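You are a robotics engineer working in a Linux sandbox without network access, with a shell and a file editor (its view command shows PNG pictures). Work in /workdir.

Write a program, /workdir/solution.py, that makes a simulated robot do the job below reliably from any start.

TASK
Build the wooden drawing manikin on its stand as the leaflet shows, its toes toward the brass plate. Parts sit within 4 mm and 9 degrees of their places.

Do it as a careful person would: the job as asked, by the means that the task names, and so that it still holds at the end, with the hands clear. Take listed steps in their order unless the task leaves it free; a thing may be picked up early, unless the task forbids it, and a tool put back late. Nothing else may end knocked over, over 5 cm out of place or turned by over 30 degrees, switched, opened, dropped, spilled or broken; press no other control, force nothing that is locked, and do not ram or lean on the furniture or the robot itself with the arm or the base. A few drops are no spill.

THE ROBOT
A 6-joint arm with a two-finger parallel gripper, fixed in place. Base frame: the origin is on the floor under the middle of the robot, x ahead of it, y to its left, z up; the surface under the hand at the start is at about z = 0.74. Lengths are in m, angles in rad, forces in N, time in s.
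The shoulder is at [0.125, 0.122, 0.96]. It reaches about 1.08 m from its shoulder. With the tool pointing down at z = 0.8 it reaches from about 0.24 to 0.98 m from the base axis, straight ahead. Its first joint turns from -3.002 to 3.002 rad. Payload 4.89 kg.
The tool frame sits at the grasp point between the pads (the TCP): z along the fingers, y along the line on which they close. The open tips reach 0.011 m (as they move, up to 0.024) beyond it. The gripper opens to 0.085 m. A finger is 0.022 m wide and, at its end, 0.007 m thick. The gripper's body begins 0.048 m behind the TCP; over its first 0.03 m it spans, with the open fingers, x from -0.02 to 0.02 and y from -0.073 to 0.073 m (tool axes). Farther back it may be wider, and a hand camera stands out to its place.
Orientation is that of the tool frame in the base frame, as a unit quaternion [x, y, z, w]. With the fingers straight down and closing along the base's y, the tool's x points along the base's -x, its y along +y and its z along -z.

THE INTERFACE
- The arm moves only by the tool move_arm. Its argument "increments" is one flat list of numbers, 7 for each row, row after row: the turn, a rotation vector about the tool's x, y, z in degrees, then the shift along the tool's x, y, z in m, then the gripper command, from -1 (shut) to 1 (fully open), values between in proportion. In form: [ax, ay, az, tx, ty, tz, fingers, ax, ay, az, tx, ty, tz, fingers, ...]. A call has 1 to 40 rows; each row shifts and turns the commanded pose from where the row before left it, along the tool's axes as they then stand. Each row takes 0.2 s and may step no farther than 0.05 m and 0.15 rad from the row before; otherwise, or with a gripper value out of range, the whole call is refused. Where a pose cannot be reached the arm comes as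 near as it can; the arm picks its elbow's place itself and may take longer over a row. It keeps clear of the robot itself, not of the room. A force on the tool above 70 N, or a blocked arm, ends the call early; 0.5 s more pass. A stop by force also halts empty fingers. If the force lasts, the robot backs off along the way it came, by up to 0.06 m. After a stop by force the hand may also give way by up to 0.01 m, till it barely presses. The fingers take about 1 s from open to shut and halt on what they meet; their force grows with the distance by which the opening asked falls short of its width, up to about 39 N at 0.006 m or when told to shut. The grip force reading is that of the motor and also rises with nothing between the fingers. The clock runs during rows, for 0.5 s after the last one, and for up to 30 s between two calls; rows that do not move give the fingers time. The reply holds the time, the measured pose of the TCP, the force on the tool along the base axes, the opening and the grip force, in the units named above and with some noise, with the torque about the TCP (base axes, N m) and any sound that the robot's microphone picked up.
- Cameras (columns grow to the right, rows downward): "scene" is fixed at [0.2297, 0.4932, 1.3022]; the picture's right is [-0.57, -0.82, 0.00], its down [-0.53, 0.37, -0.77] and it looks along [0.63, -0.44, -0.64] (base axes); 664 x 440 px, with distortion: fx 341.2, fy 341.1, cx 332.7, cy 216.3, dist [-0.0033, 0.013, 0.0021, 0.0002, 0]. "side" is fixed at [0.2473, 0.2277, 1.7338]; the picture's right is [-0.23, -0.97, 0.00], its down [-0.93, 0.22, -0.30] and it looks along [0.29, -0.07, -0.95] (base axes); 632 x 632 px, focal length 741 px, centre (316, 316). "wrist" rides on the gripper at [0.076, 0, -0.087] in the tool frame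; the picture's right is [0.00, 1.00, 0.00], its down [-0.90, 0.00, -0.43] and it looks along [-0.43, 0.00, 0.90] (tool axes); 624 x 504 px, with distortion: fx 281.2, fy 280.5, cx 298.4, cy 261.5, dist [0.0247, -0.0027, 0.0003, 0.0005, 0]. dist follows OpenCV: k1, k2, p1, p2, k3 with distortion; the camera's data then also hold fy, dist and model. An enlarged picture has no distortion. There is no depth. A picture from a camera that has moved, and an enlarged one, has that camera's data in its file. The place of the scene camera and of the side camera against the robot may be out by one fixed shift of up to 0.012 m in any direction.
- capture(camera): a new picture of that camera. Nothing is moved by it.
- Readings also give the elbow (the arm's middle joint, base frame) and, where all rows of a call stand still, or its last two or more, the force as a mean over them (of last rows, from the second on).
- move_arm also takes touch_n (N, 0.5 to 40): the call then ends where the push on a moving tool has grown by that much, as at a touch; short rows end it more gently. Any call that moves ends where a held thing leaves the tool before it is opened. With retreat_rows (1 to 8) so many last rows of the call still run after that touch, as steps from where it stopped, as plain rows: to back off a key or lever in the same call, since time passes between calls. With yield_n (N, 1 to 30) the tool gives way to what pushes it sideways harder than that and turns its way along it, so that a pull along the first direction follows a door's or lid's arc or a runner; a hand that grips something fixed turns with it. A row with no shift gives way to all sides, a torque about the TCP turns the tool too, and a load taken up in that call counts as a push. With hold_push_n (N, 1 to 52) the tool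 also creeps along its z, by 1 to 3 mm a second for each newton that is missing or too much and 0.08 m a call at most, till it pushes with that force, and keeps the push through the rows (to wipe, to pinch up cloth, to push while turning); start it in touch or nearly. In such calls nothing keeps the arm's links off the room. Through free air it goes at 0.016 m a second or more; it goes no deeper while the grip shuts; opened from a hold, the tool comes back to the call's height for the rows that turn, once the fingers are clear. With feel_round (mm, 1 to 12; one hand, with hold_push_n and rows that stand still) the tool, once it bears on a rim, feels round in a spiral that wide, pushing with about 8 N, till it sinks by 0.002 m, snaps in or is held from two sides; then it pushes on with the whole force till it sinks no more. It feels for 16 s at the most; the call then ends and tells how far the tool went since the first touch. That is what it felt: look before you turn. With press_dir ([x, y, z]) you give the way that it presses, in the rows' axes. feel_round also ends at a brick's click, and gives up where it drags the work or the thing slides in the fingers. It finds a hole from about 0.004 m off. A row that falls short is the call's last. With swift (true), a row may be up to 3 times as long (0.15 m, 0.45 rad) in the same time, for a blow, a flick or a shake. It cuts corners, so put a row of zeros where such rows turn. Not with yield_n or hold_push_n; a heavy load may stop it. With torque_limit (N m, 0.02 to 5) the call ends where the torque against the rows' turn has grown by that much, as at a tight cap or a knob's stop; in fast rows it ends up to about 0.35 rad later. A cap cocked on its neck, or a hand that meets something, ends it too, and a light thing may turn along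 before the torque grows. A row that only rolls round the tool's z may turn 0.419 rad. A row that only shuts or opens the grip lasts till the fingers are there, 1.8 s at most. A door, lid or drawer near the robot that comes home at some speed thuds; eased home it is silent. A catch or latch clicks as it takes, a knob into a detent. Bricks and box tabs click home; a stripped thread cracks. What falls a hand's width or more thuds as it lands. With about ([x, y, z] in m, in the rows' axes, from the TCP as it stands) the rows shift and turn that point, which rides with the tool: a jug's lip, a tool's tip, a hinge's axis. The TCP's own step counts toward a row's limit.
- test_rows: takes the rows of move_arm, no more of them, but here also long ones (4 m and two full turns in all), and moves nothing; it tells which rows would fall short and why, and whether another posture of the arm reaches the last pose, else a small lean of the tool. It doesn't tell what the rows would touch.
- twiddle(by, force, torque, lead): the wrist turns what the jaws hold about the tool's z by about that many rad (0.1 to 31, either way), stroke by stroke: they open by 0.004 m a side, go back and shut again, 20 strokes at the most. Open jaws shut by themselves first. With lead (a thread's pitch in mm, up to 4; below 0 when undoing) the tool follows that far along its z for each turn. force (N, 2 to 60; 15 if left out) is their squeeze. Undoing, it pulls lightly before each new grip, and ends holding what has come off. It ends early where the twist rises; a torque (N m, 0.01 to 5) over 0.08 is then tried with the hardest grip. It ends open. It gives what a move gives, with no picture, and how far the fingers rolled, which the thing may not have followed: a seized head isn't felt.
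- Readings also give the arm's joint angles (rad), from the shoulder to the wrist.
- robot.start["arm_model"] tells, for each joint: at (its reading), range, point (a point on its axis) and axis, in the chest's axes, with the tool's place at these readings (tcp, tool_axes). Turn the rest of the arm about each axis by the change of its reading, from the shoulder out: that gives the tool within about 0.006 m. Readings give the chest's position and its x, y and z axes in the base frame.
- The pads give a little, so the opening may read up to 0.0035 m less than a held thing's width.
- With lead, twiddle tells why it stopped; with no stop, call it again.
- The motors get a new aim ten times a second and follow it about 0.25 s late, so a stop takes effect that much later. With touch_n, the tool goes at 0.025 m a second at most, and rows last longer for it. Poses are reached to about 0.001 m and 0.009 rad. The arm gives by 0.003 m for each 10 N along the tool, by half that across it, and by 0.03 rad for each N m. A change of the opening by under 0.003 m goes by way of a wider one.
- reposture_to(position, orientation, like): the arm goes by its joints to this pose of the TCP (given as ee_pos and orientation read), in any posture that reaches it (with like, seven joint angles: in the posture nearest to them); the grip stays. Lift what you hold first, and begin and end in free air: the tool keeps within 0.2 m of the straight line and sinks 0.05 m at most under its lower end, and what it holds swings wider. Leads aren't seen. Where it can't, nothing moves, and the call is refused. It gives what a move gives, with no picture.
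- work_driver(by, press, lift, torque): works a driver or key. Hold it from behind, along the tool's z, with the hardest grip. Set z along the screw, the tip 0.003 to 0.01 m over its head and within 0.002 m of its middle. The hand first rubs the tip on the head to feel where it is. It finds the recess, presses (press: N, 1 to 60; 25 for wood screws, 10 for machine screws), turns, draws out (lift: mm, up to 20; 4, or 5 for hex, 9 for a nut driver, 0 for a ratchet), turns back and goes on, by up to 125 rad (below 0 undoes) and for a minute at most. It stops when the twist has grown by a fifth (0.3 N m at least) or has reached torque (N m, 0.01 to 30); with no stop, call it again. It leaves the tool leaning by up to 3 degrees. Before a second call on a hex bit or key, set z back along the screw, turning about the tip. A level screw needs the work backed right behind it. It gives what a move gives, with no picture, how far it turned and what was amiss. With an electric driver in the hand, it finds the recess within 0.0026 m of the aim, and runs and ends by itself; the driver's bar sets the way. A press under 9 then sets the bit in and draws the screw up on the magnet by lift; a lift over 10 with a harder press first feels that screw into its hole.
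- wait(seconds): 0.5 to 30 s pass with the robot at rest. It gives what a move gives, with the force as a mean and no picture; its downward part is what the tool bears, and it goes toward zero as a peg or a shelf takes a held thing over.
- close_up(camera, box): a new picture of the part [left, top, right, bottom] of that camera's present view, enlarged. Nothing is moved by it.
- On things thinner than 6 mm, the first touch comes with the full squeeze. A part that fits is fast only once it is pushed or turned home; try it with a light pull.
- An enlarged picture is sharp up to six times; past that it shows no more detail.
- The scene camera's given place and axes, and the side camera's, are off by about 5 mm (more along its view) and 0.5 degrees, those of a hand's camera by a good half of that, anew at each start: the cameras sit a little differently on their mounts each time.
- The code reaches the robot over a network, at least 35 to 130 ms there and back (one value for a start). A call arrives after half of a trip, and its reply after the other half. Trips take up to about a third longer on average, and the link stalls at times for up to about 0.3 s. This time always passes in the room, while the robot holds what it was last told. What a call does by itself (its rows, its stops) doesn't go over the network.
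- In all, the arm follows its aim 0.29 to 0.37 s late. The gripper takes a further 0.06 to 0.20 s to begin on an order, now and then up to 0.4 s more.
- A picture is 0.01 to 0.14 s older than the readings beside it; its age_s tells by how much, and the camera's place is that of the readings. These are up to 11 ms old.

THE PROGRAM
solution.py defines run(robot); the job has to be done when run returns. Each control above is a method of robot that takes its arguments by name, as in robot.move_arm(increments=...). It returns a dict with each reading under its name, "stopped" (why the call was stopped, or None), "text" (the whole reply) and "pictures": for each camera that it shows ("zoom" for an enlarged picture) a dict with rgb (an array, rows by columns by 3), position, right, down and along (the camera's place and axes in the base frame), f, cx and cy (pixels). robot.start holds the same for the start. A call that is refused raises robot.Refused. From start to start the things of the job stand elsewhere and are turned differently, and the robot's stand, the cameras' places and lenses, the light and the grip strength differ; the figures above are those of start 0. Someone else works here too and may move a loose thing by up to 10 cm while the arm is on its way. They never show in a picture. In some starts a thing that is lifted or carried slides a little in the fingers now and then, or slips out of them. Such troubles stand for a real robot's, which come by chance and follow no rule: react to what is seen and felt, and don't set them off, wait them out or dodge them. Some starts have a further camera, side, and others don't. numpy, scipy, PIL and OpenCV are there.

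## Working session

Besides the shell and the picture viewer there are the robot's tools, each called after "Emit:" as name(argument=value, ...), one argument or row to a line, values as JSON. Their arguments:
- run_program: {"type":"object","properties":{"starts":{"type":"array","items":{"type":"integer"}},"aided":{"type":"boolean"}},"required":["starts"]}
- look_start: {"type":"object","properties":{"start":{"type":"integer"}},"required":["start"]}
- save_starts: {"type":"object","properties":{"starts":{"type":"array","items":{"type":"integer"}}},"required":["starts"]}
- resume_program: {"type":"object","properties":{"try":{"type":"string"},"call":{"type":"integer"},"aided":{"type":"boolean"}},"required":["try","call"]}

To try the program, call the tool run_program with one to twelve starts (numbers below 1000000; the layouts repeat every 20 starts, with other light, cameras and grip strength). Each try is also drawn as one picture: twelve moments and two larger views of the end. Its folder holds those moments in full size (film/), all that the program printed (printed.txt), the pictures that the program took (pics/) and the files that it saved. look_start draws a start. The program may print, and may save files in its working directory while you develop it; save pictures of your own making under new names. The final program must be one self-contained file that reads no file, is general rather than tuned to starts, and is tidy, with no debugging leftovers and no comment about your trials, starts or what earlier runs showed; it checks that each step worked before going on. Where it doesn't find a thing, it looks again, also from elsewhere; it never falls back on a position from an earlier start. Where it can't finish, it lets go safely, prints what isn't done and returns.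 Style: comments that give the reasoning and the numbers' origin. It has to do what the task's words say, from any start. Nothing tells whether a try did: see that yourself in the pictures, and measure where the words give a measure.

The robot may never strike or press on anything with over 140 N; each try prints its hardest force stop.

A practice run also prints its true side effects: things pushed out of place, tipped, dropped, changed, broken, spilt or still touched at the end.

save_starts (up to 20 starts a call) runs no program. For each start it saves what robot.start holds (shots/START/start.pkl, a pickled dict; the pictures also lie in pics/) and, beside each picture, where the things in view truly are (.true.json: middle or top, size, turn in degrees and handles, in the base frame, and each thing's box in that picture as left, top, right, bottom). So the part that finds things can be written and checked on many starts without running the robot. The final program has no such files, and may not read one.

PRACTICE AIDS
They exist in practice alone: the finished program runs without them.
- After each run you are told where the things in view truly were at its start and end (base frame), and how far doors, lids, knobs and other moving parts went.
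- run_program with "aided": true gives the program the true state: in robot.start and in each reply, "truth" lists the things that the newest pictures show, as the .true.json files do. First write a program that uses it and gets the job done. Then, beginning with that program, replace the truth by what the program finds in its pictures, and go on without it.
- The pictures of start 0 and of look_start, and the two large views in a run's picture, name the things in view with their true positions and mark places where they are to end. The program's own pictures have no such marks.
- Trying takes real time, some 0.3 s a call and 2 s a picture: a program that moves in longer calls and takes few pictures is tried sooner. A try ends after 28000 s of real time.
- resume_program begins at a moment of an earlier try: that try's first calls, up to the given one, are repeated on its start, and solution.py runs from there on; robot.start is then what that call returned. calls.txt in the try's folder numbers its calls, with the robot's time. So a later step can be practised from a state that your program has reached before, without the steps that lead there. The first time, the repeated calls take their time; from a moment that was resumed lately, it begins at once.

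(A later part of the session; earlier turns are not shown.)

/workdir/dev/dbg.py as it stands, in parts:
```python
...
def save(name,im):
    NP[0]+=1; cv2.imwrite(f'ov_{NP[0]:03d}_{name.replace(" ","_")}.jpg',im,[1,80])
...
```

Emit:
run_program(
  starts=[300,301,302,303,304,305],
)

```text
start 300: the program ran to its end; ended at 1041 s after 586 calls; force stops 0; side effects: none; picture: runs/033_start300/film.png
truly, at the start (base frame, m): manikin stand middle [0.497, 0.17, 0.856], turned -88.0 degrees; manikin foot middle [0.431, 0.043, 0.75], turned 51.0 degrees; manikin foot middle [0.324, 0.052, 0.75], turned 55.0 degrees; manikin shin middle [0.551, 0.36, 0.786], turned -106.0 degrees; manikin shin middle [0.652, 0.456, 0.786], turned -106.0 degrees; manikin thigh middle [0.635, 0.399, 0.787], turned -106.0 degrees; manikin thigh middle [0.619, 0.341, 0.787], turned -106.0 degrees; manikin pelvis middle [0.523, -0.206, 0.754], turned -27.0 degrees; manikin waist ball middle [0.625, -0.061, 0.749], turned 112.0 degrees; manikin chest middle [0.616, 0.098, 0.773], turned -76.0 degrees; manikin head middle [0.551, -0.002, 0.76], turned 165.0 degrees; manikin upper arm middle [0.49, -0.069, 0.752], turned -86.0 degrees; manikin forearm middle [0.584, 0.476, 0.784], turned -106.0 degrees; manikin upper arm middle [0.35, -0.089, 0.752], turned -107.0 degrees; manikin forearm middle [0.568, 0.418, 0.784], turned -106.0 degrees; leaflet middle [0.789, -0.052, 0.873], turned -93.0 degrees
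truly, at the end (base frame, m): manikin stand middle [0.497, 0.17, 0.856], turned -88.0 degrees; manikin foot middle [0.492, 0.154, 0.77], turned -88.0 degrees; manikin foot middle [0.491, 0.185, 0.77], turned -88.0 degrees; manikin shin middle [0.504, 0.154, 0.814], turned -154.0 degrees; manikin shin middle [0.503, 0.186, 0.814], turned -146.0 degrees; manikin thigh middle [0.503, 0.186, 0.873], turned -53.0 degrees; manikin thigh middle [0.504, 0.153, 0.873], turned -132.0 degrees; manikin pelvis middle [0.503, 0.17, 0.912], turned 92.0 degrees; manikin waist ball middle [0.503, 0.17, 0.935], turned 92.0 degrees; manikin chest middle [0.503, 0.17, 0.977], turned -88.0 degrees; manikin head middle [0.503, 0.17, 1.02], turned -149.0 degrees; manikin upper arm middle [0.505, 0.103, 0.989], turned -88.0 degrees; manikin forearm middle [0.506, 0.074, 1.022], turned -88.0 degrees; manikin upper arm middle [0.501, 0.237, 0.989], turned 92.0 degrees; manikin forearm middle [0.501, 0.267, 1.022], turned -86.0 degrees
Trying again: the arm did not arrive (stopped in row 7: the held thing left the tool; the commanded pose is now the measured one).
Trying again: the foot slipped out of the fingers.
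The manikin is built.

start 301: the program ran to its end; ended at 880 s after 564 calls; force stops 0; side effects: none; picture: runs/033_start301/film.png
truly, at the start (base frame, m): manikin stand middle [0.48, -0.331, 0.856], turned -128.0 degrees; manikin foot middle [0.644, -0.065, 0.75], turned 111.0 degrees; manikin foot middle [0.787, -0.152, 0.75], turned 30.0 degrees; manikin shin middle [0.733, -0.337, 0.786], turned -158.0 degrees; manikin shin middle [0.87, -0.357, 0.786], turned -158.0 degrees; manikin thigh middle [0.814, -0.379, 0.787], turned -158.0 degrees; manikin thigh middle [0.759, -0.402, 0.787], turned -158.0 degrees; manikin pelvis middle [0.651, -0.441, 0.754], turned 91.0 degrees; manikin waist ball middle [0.263, -0.578, 0.749], turned 75.0 degrees; manikin chest middle [0.509, -0.488, 0.773], turned -129.0 degrees; manikin head middle [0.358, -0.284, 0.76], turned -15.0 degrees; manikin upper arm middle [0.373, -0.538, 0.752], turned -122.0 degrees; manikin forearm middle [0.844, -0.292, 0.784], turned -158.0 degrees; manikin upper arm middle [0.307, -0.467, 0.752], turned -126.0 degrees; manikin forearm middle [0.788, -0.314, 0.784], turned -158.0 degrees
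truly, at the end (base frame, m): manikin stand middle [0.48, -0.331, 0.856], turned -128.0 degrees; manikin foot middle [0.486, -0.315, 0.77], turned -127.0 degrees; manikin foot middle [0.466, -0.341, 0.77], turned -128.0 degrees; manikin shin middle [0.475, -0.348, 0.814], turned 165.0 degrees; manikin shin middle [0.495, -0.322, 0.814], turned 180.0 degrees; manikin thigh middle [0.495, -0.322, 0.873], turned 151.0 degrees; manikin thigh middle [0.475, -0.348, 0.873], turned -142.0 degrees; manikin pelvis middle [0.485, -0.335, 0.912], turned 52.0 degrees; manikin waist ball middle [0.485, -0.335, 0.935], turned 52.0 degrees; manikin chest middle [0.485, -0.335, 0.977], turned -128.0 degrees; manikin head middle [0.485, -0.335, 1.02], turned 26.0 degrees; manikin upper arm middle [0.444, -0.388, 0.989], turned -128.0 degrees; manikin forearm middle [0.426, -0.411, 1.022], turned -128.0 degrees; manikin upper arm middle [0.526, -0.281, 0.989], turned 52.0 degrees; manikin forearm middle [0.544, -0.258, 1.022], turned -129.0 degrees
The manikin is built.

start 302: the program ran to its end; ended at 1486 s after 863 calls; force stops 0; side effects: none; picture: runs/033_start302/film.png
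truly, at the start (base frame, m): manikin stand middle [0.632, -0.243, 0.856], turned 179.0 degrees; manikin foot middle [0.662, 0.0, 0.75], turned -173.0 degrees; manikin foot middle [0.758, -0.046, 0.75], turned -58.0 degrees; manikin shin middle [0.798, -0.189, 0.786], turned -121.0 degrees; manikin shin middle [0.919, -0.122, 0.786], turned -121.0 degrees; manikin thigh middle [0.888, -0.173, 0.787], turned -121.0 degrees; manikin thigh middle [0.858, -0.225, 0.787], turned -121.0 degrees; manikin pelvis middle [0.796, -0.308, 0.754], turned -37.0 degrees; manikin waist ball middle [0.426, -0.244, 0.749], turned -98.0 degrees; manikin chest middle [0.529, -0.4, 0.773], turned -151.0 degrees; manikin head middle [0.542, -0.51, 0.76], turned 6.0 degrees; manikin upper arm middle [0.486, -0.13, 0.752], turned -141.0 degrees; manikin forearm middle [0.859, -0.086, 0.784], turned -121.0 degrees; manikin upper arm middle [0.414, -0.402, 0.752], turned -158.0 degrees; manikin forearm middle [0.828, -0.138, 0.784], turned -121.0 degrees
truly, at the end (base frame, m): manikin stand middle [0.631, -0.233, 0.856], turned 180.0 degrees; manikin foot middle [0.647, -0.227, 0.77], turned 180.0 degrees; manikin foot middle [0.615, -0.228, 0.77], turned -180.0 degrees; manikin shin middle [0.615, -0.239, 0.814], turned -107.0 degrees; manikin shin middle [0.648, -0.239, 0.814], turned 128.0 degrees; manikin thigh middle [0.648, -0.239, 0.873], turned -34.0 degrees; manikin thigh middle [0.615, -0.239, 0.873], turned 176.0 degrees; manikin pelvis middle [0.631, -0.239, 0.912], turned 0.0 degrees; manikin waist ball middle [0.631, -0.239, 0.935], turned 0.0 degrees; manikin chest middle [0.631, -0.239, 0.977], turned -180.0 degrees; manikin head middle [0.631, -0.239, 1.02], turned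 104.0 degrees; manikin upper arm middle [0.564, -0.24, 0.989], turned -180.0 degrees; manikin forearm middle [0.535, -0.24, 1.022], turned 180.0 degrees; manikin upper arm middle [0.699, -0.239, 0.989], turned 0.0 degrees; manikin forearm middle [0.728, -0.239, 1.022], turned 0.0 degrees
Trying again: the arm did not arrive (stopped in row 6: the held thing left the tool; the commanded pose is now the measured one).
Trying again: the foot did not stay on.
Trying again: the arm did not arrive (stopped in row 10: the held thing left the tool; the commanded pose is now the measured one).
Trying again: the waist ball slipped out of the fingers.
Trying again: the head is not where it was.
The manikin is built.

start 303: the program ran to its end; ended at 929 s after 601 calls; force stops 0; side effects: none; picture: runs/033_start303/film.png
truly, at the start (base frame, m): manikin stand middle [0.423, -0.358, 0.856], turned -44.0 degrees; manikin foot middle [0.336, -0.166, 0.75], turned 154.0 degrees; manikin foot middle [0.688, -0.058, 0.75], turned -65.0 degrees; manikin shin middle [0.485, -0.153, 0.786], turned -165.0 degrees; manikin shin middle [0.619, -0.19, 0.786], turned -165.0 degrees; manikin thigh middle [0.561, -0.205, 0.787], turned -165.0 degrees; manikin thigh middle [0.503, -0.221, 0.787], turned -165.0 degrees; manikin pelvis middle [0.638, -0.363, 0.754], turned 127.0 degrees; manikin waist ball middle [0.475, -0.511, 0.749], turned 65.0 degrees; manikin chest middle [0.531, -0.438, 0.773], turned -131.0 degrees; manikin head middle [0.282, -0.421, 0.76], turned -172.0 degrees; manikin upper arm middle [0.229, -0.351, 0.752], turned -158.0 degrees; manikin forearm middle [0.601, -0.122, 0.784], turned -165.0 degrees; manikin upper arm middle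 [0.148, -0.476, 0.752], turned -123.0 degrees; manikin forearm middle [0.543, -0.137, 0.784], turned -165.0 degrees; peg board middle [0.552, -0.171, 0.749], turned -165.0 degrees
truly, at the end (base frame, m): manikin stand middle [0.424, -0.358, 0.856], turned -44.0 degrees; manikin foot middle [0.408, -0.351, 0.77], turned -44.0 degrees; manikin foot middle [0.431, -0.373, 0.77], turned -44.0 degrees; manikin shin middle [0.416, -0.342, 0.814], turned -157.0 degrees; manikin shin middle [0.439, -0.365, 0.814], turned 139.0 degrees; manikin thigh middle [0.439, -0.365, 0.873], turned 170.0 degrees; manikin thigh middle [0.416, -0.342, 0.873], turned 167.0 degrees; manikin pelvis middle [0.428, -0.354, 0.912], turned 136.0 degrees; manikin waist ball middle [0.428, -0.353, 0.935], turned 136.0 degrees; manikin chest middle [0.428, -0.354, 0.977], turned -44.0 degrees; manikin head middle [0.428, -0.353, 1.02], turned -138.0 degrees; manikin upper arm middle [0.379, -0.307, 0.989], turned 136.0 degrees; manikin forearm middle [0.498, -0.42, 1.022], turned 137.0 degrees; manikin upper arm middle [0.476, -0.4, 0.989], turned -44.0 degrees; manikin forearm middle [0.358, -0.287, 1.022], turned 137.0 degrees; leaflet middle [0.563, -0.674, 0.873], turned -135.0 degrees
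Trying again: the pelvis was not caught between the fingers.
The manikin is built.

start 304: the program ran to its end; ended at 991 s after 633 calls; force stops 0; side effects: none; picture: runs/033_start304/film.png
truly, at the start (base frame, m): manikin stand middle [0.505, 0.093, 0.856], turned 9.0 degrees; manikin foot middle [0.377, 0.167, 0.75], turned -73.0 degrees; manikin foot middle [0.585, 0.381, 0.75], turned 47.0 degrees; manikin shin middle [0.384, 0.265, 0.786], turned -99.0 degrees; manikin shin middle [0.471, 0.373, 0.786], turned -99.0 degrees; manikin thigh middle [0.462, 0.314, 0.787], turned -99.0 degrees; manikin thigh middle [0.453, 0.255, 0.787], turned -99.0 degrees; manikin pelvis middle [0.324, -0.134, 0.754], turned 129.0 degrees; manikin waist ball middle [0.621, 0.049, 0.749], turned 103.0 degrees; manikin chest middle [0.34, 0.026, 0.773], turned -73.0 degrees; manikin head middle [0.583, -0.098, 0.76], turned -25.0 degrees; manikin upper arm middle [0.513, -0.164, 0.752], turned -125.0 degrees; manikin forearm middle [0.402, 0.384, 0.784], turned -99.0 degrees; manikin upper arm middle [0.411, -0.081, 0.752], turned -89.0 degrees; manikin forearm middle [0.393, 0.325, 0.784], turned -99.0 degrees; leaflet middle [0.786, -0.161, 0.873], turned -95.0 degrees
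truly, at the end (base frame, m): manikin stand middle [0.505, 0.093, 0.856], turned 9.0 degrees; manikin foot middle [0.49, 0.085, 0.77], turned 9.0 degrees; manikin foot middle [0.522, 0.09, 0.77], turned 9.0 degrees; manikin shin middle [0.521, 0.102, 0.814], turned 172.0 degrees; manikin shin middle [0.489, 0.096, 0.814], turned -51.0 degrees; manikin thigh middle [0.521, 0.102, 0.873], turned -102.0 degrees; manikin thigh middle [0.488, 0.096, 0.873], turned -149.0 degrees; manikin pelvis middle [0.504, 0.099, 0.912], turned -170.0 degrees; manikin waist ball middle [0.504, 0.099, 0.935], turned -170.0 degrees; manikin chest middle [0.504, 0.099, 0.977], turned 9.0 degrees; manikin head middle [0.504, 0.099, 1.02], turned 25.0 degrees; manikin upper arm middle [0.571, 0.11, 0.989], turned 9.0 degrees; manikin forearm middle [0.6, 0.115, 1.022], turned -170.0 degrees; manikin upper arm middle [0.438, 0.088, 0.989], turned -171.0 degrees; manikin forearm middle [0.409, 0.084, 1.022], turned -172.0 degrees
Trying again: the upper arm is not home.
The manikin is built.

start 305: the program ran to its end; ended at 1024 s after 621 calls; force stops 0; side effects: none; picture: runs/033_start305/film.png
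truly, at the start (base frame, m): manikin stand middle [0.611, -0.293, 0.856], turned 49.0 degrees; manikin foot middle [0.618, -0.057, 0.75], turned 30.0 degrees; manikin foot middle [0.474, -0.177, 0.75], turned 13.0 degrees; manikin shin middle [0.78, -0.266, 0.786], turned -147.0 degrees; manikin shin middle [0.919, -0.259, 0.786], turned -147.0 degrees; manikin thigh middle [0.869, -0.292, 0.787], turned -147.0 degrees; manikin thigh middle [0.819, -0.325, 0.787], turned -147.0 degrees; manikin pelvis middle [0.419, -0.478, 0.754], turned 20.0 degrees; manikin waist ball middle [0.694, -0.428, 0.749], turned -73.0 degrees; manikin chest middle [0.368, -0.526, 0.773], turned -47.0 degrees; manikin head middle [0.485, -0.344, 0.76], turned -70.0 degrees; manikin upper arm middle [0.392, -0.306, 0.752], turned -129.0 degrees; manikin forearm middle [0.881, -0.2, 0.784], turned -147.0 degrees; manikin upper arm middle [0.4, -0.394, 0.752], turned -135.0 degrees; manikin forearm middle [0.831, -0.233, 0.784], turned -147.0 degrees
truly, at the end (base frame, m): manikin stand middle [0.61, -0.293, 0.856], turned 49.0 degrees; manikin foot middle [0.604, -0.309, 0.77], turned 49.0 degrees; manikin foot middle [0.625, -0.285, 0.77], turned 48.0 degrees; manikin shin middle [0.595, -0.301, 0.814], turned 160.0 degrees; manikin shin middle [0.616, -0.277, 0.814], turned 169.0 degrees; manikin thigh middle [0.617, -0.277, 0.873], turned -177.0 degrees; manikin thigh middle [0.595, -0.301, 0.873], turned -158.0 degrees; manikin pelvis middle [0.606, -0.289, 0.912], turned 48.0 degrees; manikin waist ball middle [0.606, -0.289, 0.935], turned -131.0 degrees; manikin chest middle [0.606, -0.289, 0.977], turned 49.0 degrees; manikin head middle [0.606, -0.289, 1.02], turned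 -30.0 degrees; manikin upper arm middle [0.65, -0.238, 0.989], turned 49.0 degrees; manikin forearm middle [0.67, -0.217, 1.022], turned -131.0 degrees; manikin upper arm middle [0.561, -0.339, 0.989], turned -131.0 degrees; manikin forearm middle [0.543, -0.361, 1.022], turned -131.0 degrees
Trying again: the foot is not where it was.
Trying again: the forearm is not home.
The manikin is built.
```

View /workdir/runs/033_start302/film.png

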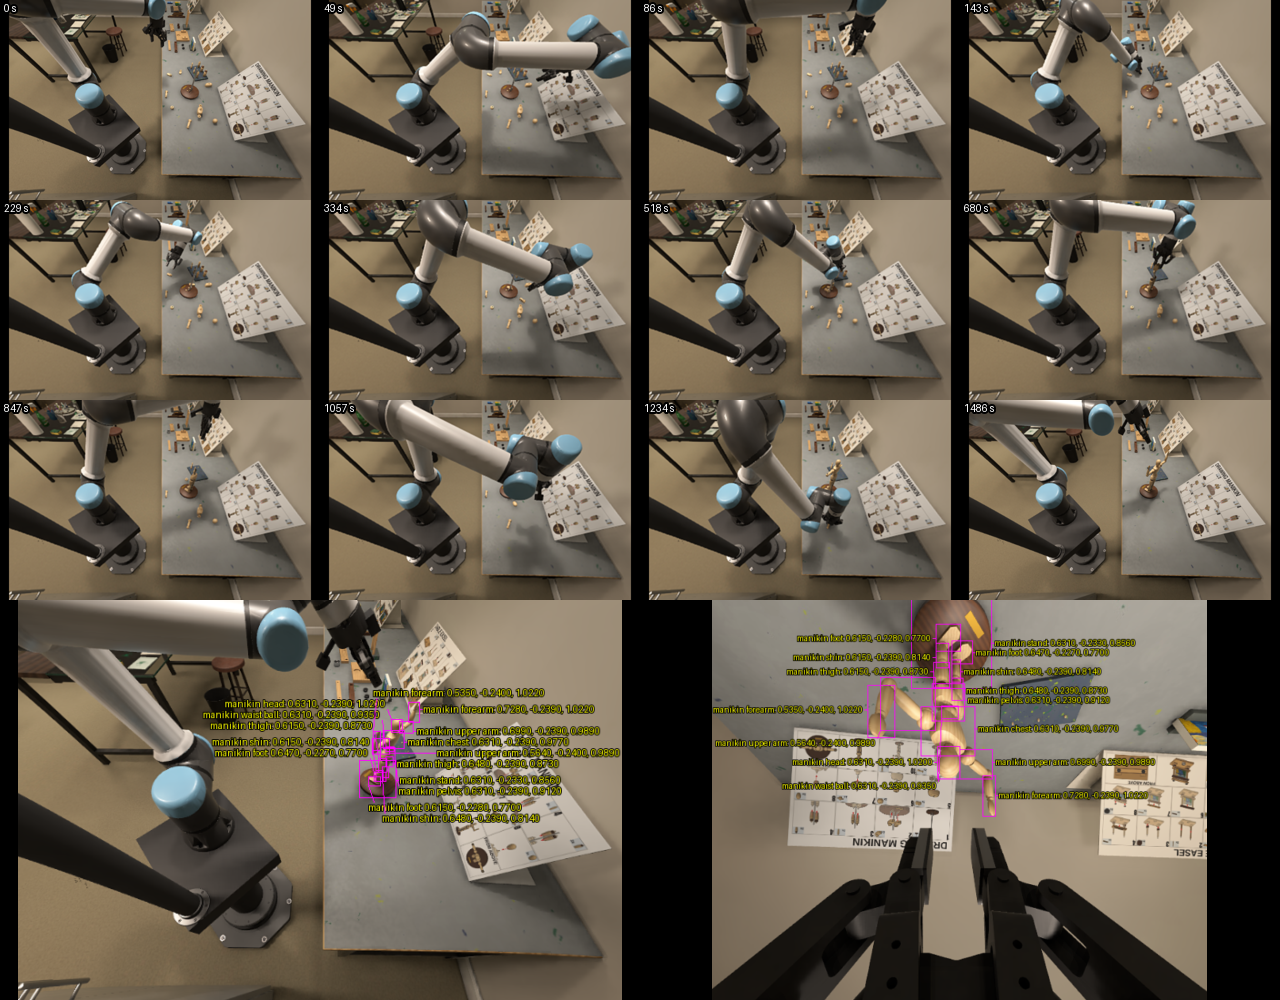

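```bash
cd /workdir && ls runs/033_start302 runs/033_start302/film && grep -il thud runs/033_start30*/calls.txt; head -5 runs/033_start302/calls.txt
```

```text
runs/033_start302:
calls.txt
film
film.png
pics
printed.txt
solution.py

runs/033_start302/film:
00_0s.png
01_49s.png
02_86s.png
03_143s.png
04_229s.png
05_334s.png
06_518s.png
07_680s.png
08_847s.png
09_1057s.png
10_1234s.png
11_1486s.png
1 1.6 s move_arm
2 3.4 s move_arm
3 3.5 s close_up
4 5.8 s move_arm
5 5.9 s close_up
```

Emit:
run_program(
  starts=[306,307,308,309,310,311],
)

```text
start 306: the program ran to its end; ended at 1605 s after 950 calls; force stops 0; side effects: none; picture: runs/034_start306/film.png
truly, at the start (base frame, m): manikin stand middle [0.476, -0.131, 0.856], turned 51.0 degrees; manikin foot middle [0.631, 0.041, 0.75], turned 109.0 degrees; manikin foot middle [0.611, -0.245, 0.75], turned 36.0 degrees; manikin shin middle [0.676, -0.123, 0.786], turned -172.0 degrees; manikin shin middle [0.805, -0.175, 0.786], turned -172.0 degrees; manikin thigh middle [0.745, -0.183, 0.787], turned -172.0 degrees; manikin thigh middle [0.686, -0.192, 0.787], turned -172.0 degrees; manikin pelvis middle [0.284, -0.304, 0.754], turned -4.0 degrees; manikin waist ball middle [0.617, -0.332, 0.749], turned 151.0 degrees; manikin chest middle [0.376, -0.498, 0.773], turned 37.0 degrees; manikin head middle [0.49, -0.308, 0.76], turned 19.0 degrees; manikin upper arm middle [0.414, -0.286, 0.752], turned -117.0 degrees; manikin forearm middle [0.794, -0.105, 0.784], turned -172.0 degrees; manikin upper arm middle [0.356, -0.373, 0.752], turned -162.0 degrees; manikin forearm middle [0.735, -0.114, 0.784], turned -172.0 degrees
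truly, at the end (base frame, m): manikin stand middle [0.476, -0.131, 0.856], turned 51.0 degrees; manikin foot middle [0.47, -0.147, 0.77], turned 51.0 degrees; manikin foot middle [0.49, -0.122, 0.77], turned 51.0 degrees; manikin shin middle [0.461, -0.139, 0.814], turned 169.0 degrees; manikin shin middle [0.481, -0.115, 0.814], turned 174.0 degrees; manikin thigh middle [0.481, -0.115, 0.873], turned -105.0 degrees; manikin thigh middle [0.461, -0.14, 0.873], turned -176.0 degrees; manikin pelvis middle [0.471, -0.127, 0.912], turned 51.0 degrees; manikin waist ball middle [0.471, -0.127, 0.935], turned -129.0 degrees; manikin chest middle [0.471, -0.127, 0.977], turned 51.0 degrees; manikin head middle [0.471, -0.127, 1.02], turned -5.0 degrees; manikin upper arm middle [0.514, -0.075, 0.989], turned 50.0 degrees; manikin forearm middle [0.533, -0.053, 1.022], turned 50.0 degrees; manikin upper arm middle [0.429, -0.179, 0.989], turned -129.0 degrees; manikin forearm middle [0.41, -0.201, 1.022], turned -130.0 degrees
Trying again: the foot can't be put on as it lies in the fingers.
Trying again: the foot was not caught between the fingers.
Trying again: the arm did not arrive (stopped in row 20: the held thing left the tool; the commanded pose is now the measured one).
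Trying again: the head slipped out of the fingers.
Trying again: the arm did not arrive (stopped in row 15: the held thing left the tool; the commanded pose is now the measured one).
Trying again: the forearm slipped out of the fingers.
Trying again: the forearm was not caught between the fingers.
The manikin is built.

start 307: the program ran to its end; ended at 1216 s after 900 calls; force stops 0; side effects: none; picture: runs/034_start307/film.png
truly, at the start (base frame, m): manikin stand middle [0.529, -0.237, 0.856], turned -61.0 degrees; manikin foot middle [0.871, -0.214, 0.75], turned 172.0 degrees; manikin foot middle [0.575, 0.066, 0.75], turned 74.0 degrees; manikin shin middle [0.587, -0.088, 0.786], turned -144.0 degrees; manikin shin middle [0.725, -0.074, 0.786], turned -144.0 degrees; manikin thigh middle [0.677, -0.11, 0.787], turned -144.0 degrees; manikin thigh middle [0.629, -0.145, 0.787], turned -144.0 degrees; manikin pelvis middle [0.443, -0.122, 0.754], turned -73.0 degrees; manikin waist ball middle [0.371, -0.205, 0.749], turned 15.0 degrees; manikin chest middle [0.305, -0.511, 0.773], turned 156.0 degrees; manikin head middle [0.441, -0.443, 0.76], turned 36.0 degrees; manikin upper arm middle [0.416, -0.322, 0.752], turned -145.0 degrees; manikin forearm middle [0.684, -0.018, 0.784], turned -144.0 degrees; manikin upper arm middle [0.27, -0.235, 0.752], turned -102.0 degrees; manikin forearm middle [0.636, -0.053, 0.784], turned -144.0 degrees; peg board middle [0.656, -0.081, 0.749], turned -144.0 degrees
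truly, at the end (base frame, m): manikin stand middle [0.529, -0.237, 0.856], turned -61.0 degrees; manikin foot middle [0.517, -0.226, 0.77], turned -61.0 degrees; manikin foot middle [0.532, -0.253, 0.77], turned -61.0 degrees; manikin shin middle [0.542, -0.248, 0.814], turned -125.0 degrees; manikin shin middle [0.527, -0.22, 0.814], turned -106.0 degrees; manikin thigh middle [0.542, -0.248, 0.873], turned 156.0 degrees; manikin thigh middle [0.527, -0.22, 0.873], turned -148.0 degrees; manikin pelvis middle [0.534, -0.234, 0.912], turned -61.0 degrees; manikin waist ball middle [0.534, -0.234, 0.935], turned -61.0 degrees; manikin chest middle [0.534, -0.234, 0.977], turned 119.0 degrees; manikin head middle [0.534, -0.233, 1.02], turned 26.0 degrees; manikin upper arm middle [0.567, -0.292, 0.989], turned -61.0 degrees; manikin forearm middle [0.581, -0.318, 1.022], turned 119.0 degrees; manikin upper arm middle [0.502, -0.175, 0.989], turned 119.0 degrees; manikin forearm middle [0.488, -0.149, 1.022], turned 120.0 degrees; leaflet middle [0.601, -0.578, 0.873], turned -130.0 degrees
The manikin is built.

start 308: the program ran to its end; ended at 1058 s after 646 calls; force stops 0; side effects: none; picture: runs/034_start308/film.png
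truly, at the start (base frame, m): manikin stand middle [0.561, -0.305, 0.856], turned -29.0 degrees; manikin foot middle [0.556, -0.107, 0.75], turned -11.0 degrees; manikin foot middle [0.588, 0.083, 0.75], turned 85.0 degrees; manikin shin middle [0.665, -0.069, 0.786], turned -143.0 degrees; manikin shin middle [0.803, -0.053, 0.786], turned -143.0 degrees; manikin thigh middle [0.755, -0.089, 0.787], turned -143.0 degrees; manikin thigh middle [0.707, -0.125, 0.787], turned -143.0 degrees; manikin pelvis middle [0.311, -0.559, 0.754], turned -174.0 degrees; manikin waist ball middle [0.294, -0.46, 0.749], turned -98.0 degrees; manikin chest middle [0.204, -0.497, 0.773], turned 23.0 degrees; manikin head middle [0.486, -0.204, 0.76], turned 51.0 degrees; manikin upper arm middle [0.381, -0.354, 0.752], turned -131.0 degrees; manikin forearm middle [0.761, 0.003, 0.784], turned -143.0 degrees; manikin upper arm middle [0.342, -0.294, 0.752], turned -157.0 degrees; manikin forearm middle [0.713, -0.033, 0.784], turned -143.0 degrees
truly, at the end (base frame, m): manikin stand middle [0.562, -0.305, 0.856], turned -29.0 degrees; manikin foot middle [0.545, -0.302, 0.77], turned -29.0 degrees; manikin foot middle [0.573, -0.317, 0.77], turned -29.0 degrees; manikin shin middle [0.55, -0.292, 0.814], turned 175.0 degrees; manikin shin middle [0.578, -0.307, 0.814], turned 164.0 degrees; manikin thigh middle [0.578, -0.308, 0.873], turned 175.0 degrees; manikin thigh middle [0.55, -0.292, 0.873], turned -171.0 degrees; manikin pelvis middle [0.564, -0.3, 0.912], turned 151.0 degrees; manikin waist ball middle [0.564, -0.3, 0.935], turned -29.0 degrees; manikin chest middle [0.564, -0.3, 0.977], turned 151.0 degrees; manikin head middle [0.564, -0.3, 1.02], turned 68.0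 degrees; manikin upper arm middle [0.623, -0.333, 0.989], turned -29.0 degrees; manikin forearm middle [0.48, -0.253, 1.022], turned 151.0 degrees; manikin upper arm middle [0.505, -0.267, 0.989], turned 151.0 degrees; manikin forearm middle [0.648, -0.347, 1.022], turned 151.0 degrees; leaflet middle [0.634, -0.539, 0.873], turned -140.0 degrees
Trying again: the forearm can't be put on as it lies in the fingers.
The manikin is built.

start 309: the program ran to its end; ended at 925 s after 630 calls; force stops 0; side effects: none; picture: runs/034_start309/film.png
truly, at the start (base frame, m): manikin stand middle [0.386, 0.115, 0.856], turned 150.0 degrees; manikin foot middle [0.408, 0.299, 0.75], turned 130.0 degrees; manikin foot middle [0.667, 0.429, 0.75], turned 123.0 degrees; manikin shin middle [0.639, 0.183, 0.786], turned -80.0 degrees; manikin shin middle [0.686, 0.313, 0.786], turned -80.0 degrees; manikin thigh middle [0.697, 0.254, 0.787], turned -80.0 degrees; manikin thigh middle [0.708, 0.195, 0.787], turned -80.0 degrees; manikin pelvis middle [0.625, -0.21, 0.754], turned 97.0 degrees; manikin waist ball middle [0.581, 0.058, 0.749], turned -31.0 degrees; manikin chest middle [0.504, -0.143, 0.773], turned -93.0 degrees; manikin head middle [0.587, -0.071, 0.76], turned 144.0 degrees; manikin upper arm middle [0.412, -0.038, 0.752], turned -93.0 degrees; manikin forearm middle [0.618, 0.301, 0.784], turned -80.0 degrees; manikin upper arm middle [0.432, -0.135, 0.752], turned -61.0 degrees; manikin forearm middle [0.629, 0.242, 0.784], turned -80.0 degrees; leaflet middle [0.785, -0.127, 0.873], turned -94.0 degrees
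truly, at the end (base frame, m): manikin stand middle [0.386, 0.114, 0.856], turned 150.0 degrees; manikin foot middle [0.375, 0.127, 0.77], turned 150.0 degrees; manikin foot middle [0.402, 0.111, 0.77], turned 150.0 degrees; manikin shin middle [0.369, 0.117, 0.814], turned -8.0 degrees; manikin shin middle [0.397, 0.101, 0.814], turned -46.0 degrees; manikin thigh middle [0.369, 0.117, 0.873], turned -2.0 degrees; manikin thigh middle [0.397, 0.101, 0.873], turned 171.0 degrees; manikin pelvis middle [0.383, 0.109, 0.912], turned 150.0 degrees; manikin waist ball middle [0.383, 0.109, 0.935], turned -30.0 degrees; manikin chest middle [0.383, 0.109, 0.977], turned -30.0 degrees; manikin head middle [0.383, 0.109, 1.02], turned -151.0 degrees; manikin upper arm middle [0.325, 0.143, 0.989], turned 150.0 degrees; manikin forearm middle [0.467, 0.061, 1.022], turned -30.0 degrees; manikin upper arm middle [0.441, 0.076, 0.99], turned -30.0 degrees; manikin forearm middle [0.299, 0.158, 1.022], turned -29.0 degrees
Trying again: there is no clear way.
Trying again: there is no clear way.
The manikin is built.

start 310: the program ran to its end; ended at 979 s after 573 calls; force stops 0; side effects: none; picture: runs/034_start310/film.png
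truly, at the start (base frame, m): manikin stand middle [0.578, -0.27, 0.856], turned -71.0 degrees; manikin foot middle [0.618, -0.415, 0.75], turned -8.0 degrees; manikin foot middle [0.91, -0.291, 0.75], turned -85.0 degrees; manikin shin middle [0.735, -0.202, 0.786], turned -111.0 degrees; manikin shin middle [0.844, -0.116, 0.786], turned -111.0 degrees; manikin thigh middle [0.823, -0.172, 0.787], turned -111.0 degrees; manikin thigh middle [0.801, -0.228, 0.787], turned -111.0 degrees; manikin pelvis middle [0.47, -0.629, 0.754], turned 53.0 degrees; manikin waist ball middle [0.345, -0.587, 0.749], turned -55.0 degrees; manikin chest middle [0.544, -0.474, 0.773], turned -100.0 degrees; manikin head middle [0.288, -0.489, 0.76], turned -123.0 degrees; manikin upper arm middle [0.419, -0.329, 0.752], turned -170.0 degrees; manikin forearm middle [0.779, -0.091, 0.784], turned -111.0 degrees; manikin upper arm middle [0.449, -0.553, 0.752], turned -159.0 degrees; manikin forearm middle [0.757, -0.147, 0.784], turned -111.0 degrees; peg board middle [0.79, -0.159, 0.749], turned -111.0 degrees
truly, at the end (base frame, m): manikin stand middle [0.578, -0.27, 0.856], turned -71.0 degrees; manikin foot middle [0.578, -0.287, 0.77], turned -71.0 degrees; manikin foot middle [0.567, -0.257, 0.77], turned -71.0 degrees; manikin shin middle [0.589, -0.283, 0.814], turned 0.0 degrees; manikin shin middle [0.578, -0.253, 0.814], turned -127.0 degrees; manikin thigh middle [0.578, -0.253, 0.873], turned -135.0 degrees; manikin thigh middle [0.589, -0.283, 0.873], turned -89.0 degrees; manikin pelvis middle [0.583, -0.268, 0.912], turned 109.0 degrees; manikin waist ball middle [0.583, -0.268, 0.935], turned -71.0 degrees; manikin chest middle [0.583, -0.268, 0.977],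 turned -71.0 degrees; manikin head middle [0.583, -0.268, 1.02], turned -58.0 degrees; manikin upper arm middle [0.561, -0.205, 0.989], turned 109.0 degrees; manikin forearm middle [0.615, -0.359, 1.022], turned -71.0 degrees; manikin upper arm middle [0.606, -0.331, 0.989], turned -71.0 degrees; manikin forearm middle [0.551, -0.177, 1.022], turned -73.0 degrees
The manikin is built.

start 311: the program ran to its end; ended at 1301 s after 770 calls; force stops 0; side effects: none; picture: runs/034_start311/film.png
truly, at the start (base frame, m): manikin stand middle [0.59, -0.281, 0.856], turned 107.0 degrees; manikin foot middle [0.739, -0.406, 0.75], turned 112.0 degrees; manikin foot middle [0.603, -0.025, 0.75], turned 172.0 degrees; manikin shin middle [0.757, -0.155, 0.786], turned -147.0 degrees; manikin shin middle [0.896, -0.149, 0.786], turned -147.0 degrees; manikin thigh middle [0.846, -0.182, 0.787], turned -147.0 degrees; manikin thigh middle [0.795, -0.214, 0.787], turned -147.0 degrees; manikin pelvis middle [0.402, -0.252, 0.754], turned -18.0 degrees; manikin waist ball middle [0.549, -0.434, 0.749], turned 38.0 degrees; manikin chest middle [0.669, -0.389, 0.773], turned -132.0 degrees; manikin head middle [0.67, -0.481, 0.76], turned -33.0 degrees; manikin upper arm middle [0.445, -0.373, 0.752], turned -117.0 degrees; manikin forearm middle [0.858, -0.09, 0.784], turned -147.0 degrees; manikin upper arm middle [0.362, -0.353, 0.752], turned -100.0 degrees; manikin forearm middle [0.808, -0.123, 0.784], turned -147.0 degrees
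truly, at the end (base frame, m): manikin stand middle [0.59, -0.281, 0.856], turned 107.0 degrees; manikin foot middle [0.591, -0.264, 0.77], turned 106.0 degrees; manikin foot middle [0.6, -0.295, 0.77], turned 107.0 degrees; manikin shin middle [0.589, -0.298, 0.814], turned -134.0 degrees; manikin shin middle [0.58, -0.268, 0.814], turned -123.0 degrees; manikin thigh middle [0.58, -0.267, 0.873], turned -132.0 degrees; manikin thigh middle [0.589, -0.299, 0.873], turned -135.0 degrees; manikin pelvis middle [0.585, -0.283, 0.912], turned -73.0 degrees; manikin waist ball middle [0.585, -0.283, 0.935], turned 107.0 degrees; manikin chest middle [0.585, -0.283, 0.977], turned -73.0 degrees; manikin head middle [0.585, -0.283, 1.02], turned -5.0 degrees; manikin upper arm middle [0.566, -0.218, 0.989], turned 107.0 degrees; manikin forearm middle [0.613, -0.375, 1.022], turned 108.0 degrees; manikin upper arm middle [0.604, -0.347, 0.989], turned -73.0 degrees; manikin forearm middle [0.558, -0.19, 1.022], turned -74.0 degrees
Trying again: the foot was not caught between the fingers.
The manikin is built.
```

```bash
cd /workdir && cmp solution.py runs/034_start311/solution.py && cmp solution.py runs/033_start300/solution.py && echo same && cat runs/034_start311/printed.txt | cut -c1-300 && sed -n 318,535p solution.py
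```

```text
same
Trying again: the foot was not caught between the fingers.
The manikin is built.
# ---------------------------------------------------------------- the shapes of the kit
# The sizes were measured from enlarged pictures, to about 0.1 mm. A part's origin is the mouth of its
# socket, its z is up as it sits in the manikin, its x runs from shoulder to shoulder, the toes point to -y.

class Piece:
    """A convex piece of a thing. Edges are looked for only between pieces of different colour."""

    def __init__(self, points, colour):
        self.points, self.colour = np.asarray(points, float), colour
        self.hull = ConvexHull(self.points)
        _, distinct = np.unique(np.round(self.hull.equations, 4), axis=0, return_index=True)
        self.planes = self.hull.equations[distinct]
        self.middle = (self.points.min(0) + self.points.max(0)) / 2
        self.radius = np.linalg.norm(self.points - self.middle, axis=1).max()

    def entry(self, origin, rays):
        """How far along each ray it is entered; infinite for a miss."""
        slope = rays @ self.planes[:, :3].T
        reach = -(self.planes[:, :3] @ origin + self.planes[:, 3]) / np.where(slope == 0, 1e-12, slope)
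        enter = np.where(slope < 0, reach, -np.inf).max(1)
        leave = np.where(slope >= 0, reach, np.inf).min(1)
        return np.where((enter < leave) & (enter > 0), enter, np.inf)

    def skin(self, spacing):
        """Points all over its surface, about spacing apart."""
        points = []
        for corners in self.points[self.hull.simplices]:
            count = int(np.ceil(1.5 * np.linalg.norm(corners - np.roll(corners, 1, 0), axis=1).max() / spacing))
            i, j = np.triu_indices(count + 1)
            points.append(np.c_[i, j - i, count - j] / count @ corners)
        points = np.vstack([self.points] + points)
        return points[np.unique(np.floor(points / spacing), axis=0, return_index=True)[1]]


class Shape:
    def __init__(self, pieces, spacing=2.5):
        self.pieces = pieces
        self.corners = np.vstack([piece.points for piece in pieces])
        self.cloud = np.vstack([piece.skin(spacing) for piece in pieces])
        self.low, self.high = self.corners.min(0), self.corners.max(0)
        self.middle, self.radius = (self.low + self.high) / 2, np.linalg.norm(self.high - self.low) / 2
        volumes = [piece.hull.volume for piece in pieces]
        self.mass_centre = np.average([piece.points.mean(0) for piece in pieces], axis=0, weights=volumes)


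def turned(rings, colour="wood", at=np.eye(4), sides=32, squareness=2.0):
    """A piece through rings (z, radius) or (z, half width, half depth)."""
    angle = np.arange(sides) * 2 * np.pi / sides
    c, s = np.cos(angle), np.sin(angle)
    scale = (abs(c) ** squareness + abs(s) ** squareness) ** (-1 / squareness)
    points = [np.c_[ring[1] * c * scale, ring[-1] * s * scale, np.full(sides, ring[0])] for ring in rings]
    return Piece(moved(at, np.vstack(points)), colour)


def block(rings, colour="wood", at=np.eye(4)):
    """A piece through rectangles (z, half width, half depth)."""
    return Piece(moved(at, [(i * x, j * y, z) for z, x, y in rings for i in (1, -1) for j in (1, -1)]), colour)


def peg(z, x=0):
    return turned([(z - 1, 3), (z + 8.2, 3), (z + 10, 1.6)], at=shift(x, 0, 0), sides=16)


def slot(z):
    return block([(z - 0.1, 2.25, 5.25), (z + 0.02, 2.25, 5.25)], "hole")


def sideways(z):
    return shift(0, 0, z) @ about("y", 90)


def stand_shape():
    pieces = [turned([(0, 70), (16, 70), (20, 65)], "dark", shift(0, -6, 0), sides=48),
              block([(20, 19.7, 5.7), (20.6, 19.7, 5.7)], "brass", shift(0, -56, 0)),
              block([(20, 2, 5), (229, 2, 5), (233, 0.6, 3)], "steel")]
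    for x in (-16, 16):
        pieces += [block([(20, 4, 6), (24, 4, 6), (26, 3.3, 5.3)], at=shift(x, -19, 0)),
                   turned([(20, 3), (48, 3), (50, 1.6)], "steel", shift(x, 0, 0), sides=16)]
    return Shape(pieces, 3.0)


def chest_shape():
    pieces = [turned([(0, 18.9, 12.1), (13.9, 24.2, 14.2), (33.1, 28.7, 16.65), (39.2, 28.8, 16.95),
                      (46.2, 25.3, 15)], squareness=2.6),
              turned([(46, 6.7), (57.15, 6.7)]), peg(57.15)]
    for side in (-1, 1):
        pieces += [turned([(23.3, 4.3), (26, 8.4), (29.7, 10.36), (34.07, 10.96)], at=shift(42 * side, 0, 0)),
                   block([(32, 4, 2.77), (42.6, 4, 2.77), (44.1, 3, 1.77)], at=shift(42 * side, 0, 0)),
                   turned([(25 * side, 4.5), (35 * side, 4.5)], at=sideways(29.2), sides=16)]
    return Shape(pieces)


LEAFLET_LEAN = np.tan(np.radians(30))


def leaflet_shape():
    """An A3 page that leans back toward +y from the middle of its foot, and its prop: a tent with open ends."""
    sides = [((0, 7), (148.5, 264), "paper"), ((150, 262), (191, 0), "none"), ((1, 0), (191, 0), "none")]
    return Shape([Piece([(x, y + d, z + d) for x in (-210, 210) for y, z in ends for d in (0, 1)], colour)
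                  for *ends, colour in sides], 8.0)


SOLE = [(4.8, 11.8), (8.8, 6.9), (10.8, -27.1), (5.75, -34.9)]
SHAPES = {
    "stand": stand_shape(),
    "foot": Shape([Piece([(side * x, y, z) for x, y in SOLE for side in (1, -1) for z in (0, 11.7)], "wood"),
                   turned([(11, 6), (13.5, 8), (16.4, 8.5), (18.9, 8.06), (20, 7.05)]),
                   turned([(19.9, 3.2), (20.02, 3.2)], "hole", sides=16)]),
    "shin": Shape([turned([(0, 7.3), (3, 7.5), (33.4, 9.7), (44.3, 9.2), (46.1, 7.1)]),
                   turned([(46, 6.3), (49, 8.76), (52.5, 9.83), (56.1, 9.15), (58, 7.6)]), peg(58)]),
    "thigh": Shape([turned([(0, 9.27), (3.2, 9.98), (38.1, 12.36), (46.2, 11.25), (48.3, 8.7)]),
                    turned([(48.2, 7.5), (51.35, 10.08), (54.4, 11.02), (58.3, 10), (60, 8.14)], "dark"), peg(60)]),
    "pelvis": Shape([turned([(0, 28.1, 14.7), (2.8, 28.7, 16.06), (11.2, 28.95, 16.1), (24, 25.2, 14),
                             (28, 19.7, 10.9)], squareness=2.6), slot(28)]),
    "waist ball": Shape([turned([(0, 9.6), (3.7, 12.1), (9, 13.2), (14, 12.15), (18, 9.5)]), slot(18)]),
    "chest": chest_shape(),
    "head": Shape([turned([(0, 7.17), (4.5, 10.26), (12.4, 12.8), (21.85, 14.3), (30, 13.45), (36, 10.54),
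                           (39.2, 6), (40, 2.5)])]),
    "upper arm": Shape([turned([(0, 10.5), (2.7, 10.96), (8.2, 10.4), (11.95, 8.4), (13.7, 6.35), (15.66, 1.64)]),
                        turned([(8, 5.8), (16, 7.5), (36, 7.5), (47, 5.64)], at=sideways(7.62), sides=24),
                        turned([(0, 5.1), (3.1, 7.5), (8.4, 8.33), (14.57, 6.6)], at=shift(52, 0, 0)),
                        peg(14.57, 52)]),
    "forearm": Shape([turned([(0, 6.9), (2, 7.06), (13.9, 7.43), (33.8, 5.83), (35.9, 3.93)]),
                      turned([(35.8, 3.3), (38.3, 5.25), (40.8, 3.65)]),
                      turned([(40.8, 4.2, 2.8), (45.7, 7.8, 3.7), (52.7, 8.5, 3.7), (60.9, 7, 2.9), (65, 3, 1.06)],
                             sides=24)]),
    "rack": Shape([block([(0, 90, 60), (12, 90, 60)], "blue")], 4.0),
    "leaflet": leaflet_shape(),
}


EITHER_WAY, ROUND = (0, 180), range(0, 360, 15)
# The turns about its own z after which a part looks and fits the same.
ALIKE = {"foot": [0], "shin": ROUND, "thigh": ROUND, "pelvis": EITHER_WAY, "waist ball": EITHER_WAY,
         "chest": EITHER_WAY, "head": ROUND, "upper arm": [0], "forearm": EITHER_WAY}


# The ways in which a part can lie: which of its axes is then roughly up. Its first is the way that it sits.
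LYING = {"foot": ["+z", "+x", "-x", "-z"], "shin": ["+z", "+y"], "thigh": ["+z", "+y"], "pelvis": ["+z", "+y", "-z"],
         "waist ball": ["+z", "+y", "+x"], "chest": ["+z", "+y"], "head": ["+z", "+y"],
         "upper arm": ["+z", "+y", "-y"], "forearm": ["+z", "+y"]}


@functools.cache
def rests(kind):
    """The poses in which a part lies still on the plane z = 0, its centre of mass over the origin."""
    shape, poses = SHAPES[kind], []
    corners = shape.corners - shape.mass_centre
    for sign, axis in LYING[kind]:
        up = np.eye(3)["xyz".index(axis)] * (1 if sign == "+" else -1)
        pose = frame(Rotation.align_vectors([[0, 0, 1]], [up])[0].as_matrix())
        for _ in range(100):   # tip it by half degrees for as long as that lowers it more than a facet's edge would
            tipped = [about(tip, angle) @ pose for tip in "xy" for angle in (-0.5, 0.5)]
            pose = max([shift(0, 0, 0.002) @ pose] + tipped, key=lambda other: moved(other, corners)[:, 2].min())
            pose[:3, 3] = 0
        poses.append(shift(0, 0, -moved(pose, corners)[:, 2].min()) @ pose @ shift(*-shape.mass_centre))
    return poses


# Let go with this tilt, a part drops into its rest: about half the angle at which it would tip the other way.
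RIGHTS_ITSELF = {"foot": 27, "pelvis": 25, "waist ball": 22, "upper arm": 25, "chest": 10, "head": 8}


def landings(kind, rest):
    """The poses on the plane z = 0 in which a part may be let go so as to end in rest."""
    tilt = RIGHTS_ITSELF.get(kind)
    level_axes = [axis for axis, rise in zip("xy", rest[2]) if abs(rise) < 0.5]
    poses = [rest] + [rest @ about(axis, sign * tilt) for axis in level_axes for sign in (1, -1) if tilt]
    return [shift(0, 0, -moved(pose, SHAPES[kind].corners)[:, 2].min()) @ pose for pose in poses]


class Thing:
    """A shape at a pose in the base frame."""

    def __init__(self, kind, pose):
        self.kind, self.shape, self.pose = kind, SHAPES[kind], pose

    @property
    def middle(self):
        return moved(self.pose, self.shape.middle)

    @property
    def corners(self):
        return moved(self.pose, self.shape.corners)


def fingertip(gap):
    """How far the tips reach beyond the TCP: the fingers swing on links 57.5 mm long, from 11 mm when open."""
    return np.sqrt(57.5 ** 2 - (gap / 2 - 5.5) ** 2) - 33


def hand_boxes(gap):
    """The hand as boxes (low corner, high corner) in the tool frame, for its half at y > 0."""
    tip, pad = fingertip(gap), gap / 2
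    return np.array([[(-11, pad, tip - 38), (11, pad + 7.5, tip)],                  # pad
                     [(-11, pad + 5, tip - 38), (11, pad + 13, tip - 8)],           # back of the finger
                     [(-14, pad + 1, tip - 55), (14, pad + 31, tip - 36)],          # knuckle
                     [(-20, pad / 2 + 3, -70), (20, pad + 16, tip - 48)],           # inner link
                     [(-14, pad, -95), (14, 56 + 0.4 * pad, tip - 55)],             # outer link
                     [(-20, -1, -95), (20, 40, -48)],                               # palm
                     [(-38, -1, -175), (38, 42, -78)],                              # body
                     [(-56, -1, -128), (-30, 20, -78)],                             # box on its back
                     [(30, -1, -140), (102, 20, -80)]])                             # camera and bracket


@functools.cache
def finger_pieces(gap):
    """What of the hand its own camera can see, a little oversize."""
    pieces = []
    for low, high in hand_boxes(gap)[:6] + np.array([[-1], [1]]):
        corners = np.array(list(itertools.product(*zip(low, high))))
        pieces += [Piece(corners * [1, side, 1], "hand") for side in (1, -1)]
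    return pieces


# ---------------------------------------------------------------- fitting shapes to pictures

def first_hit(pieces, origin, rays):
```

```bash
cd /workdir && python - <<'E'
from PIL import Image
import glob
fs=sorted(glob.glob('runs/03[34]_start3*/film.png'))
W=Image.new('RGB',(4*495,3*400))
for i,f in enumerate(fs):
    im=Image.open(f).convert('RGB').crop((712,600,1207,1000))
    W.paste(im,((i%4)*495,(i//4)*400))
W.save('dev/ends_033_034.png')
print(fs)
E
```

```text
['runs/033_start300/film.png', 'runs/033_start301/film.png', 'runs/033_start302/film.png', 'runs/033_start303/film.png', 'runs/033_start304/film.png', 'runs/033_start305/film.png', 'runs/034_start306/film.png', 'runs/034_start307/film.png', 'runs/034_start308/film.png', 'runs/034_start309/film.png', 'runs/034_start310/film.png', 'runs/034_start311/film.png']
```

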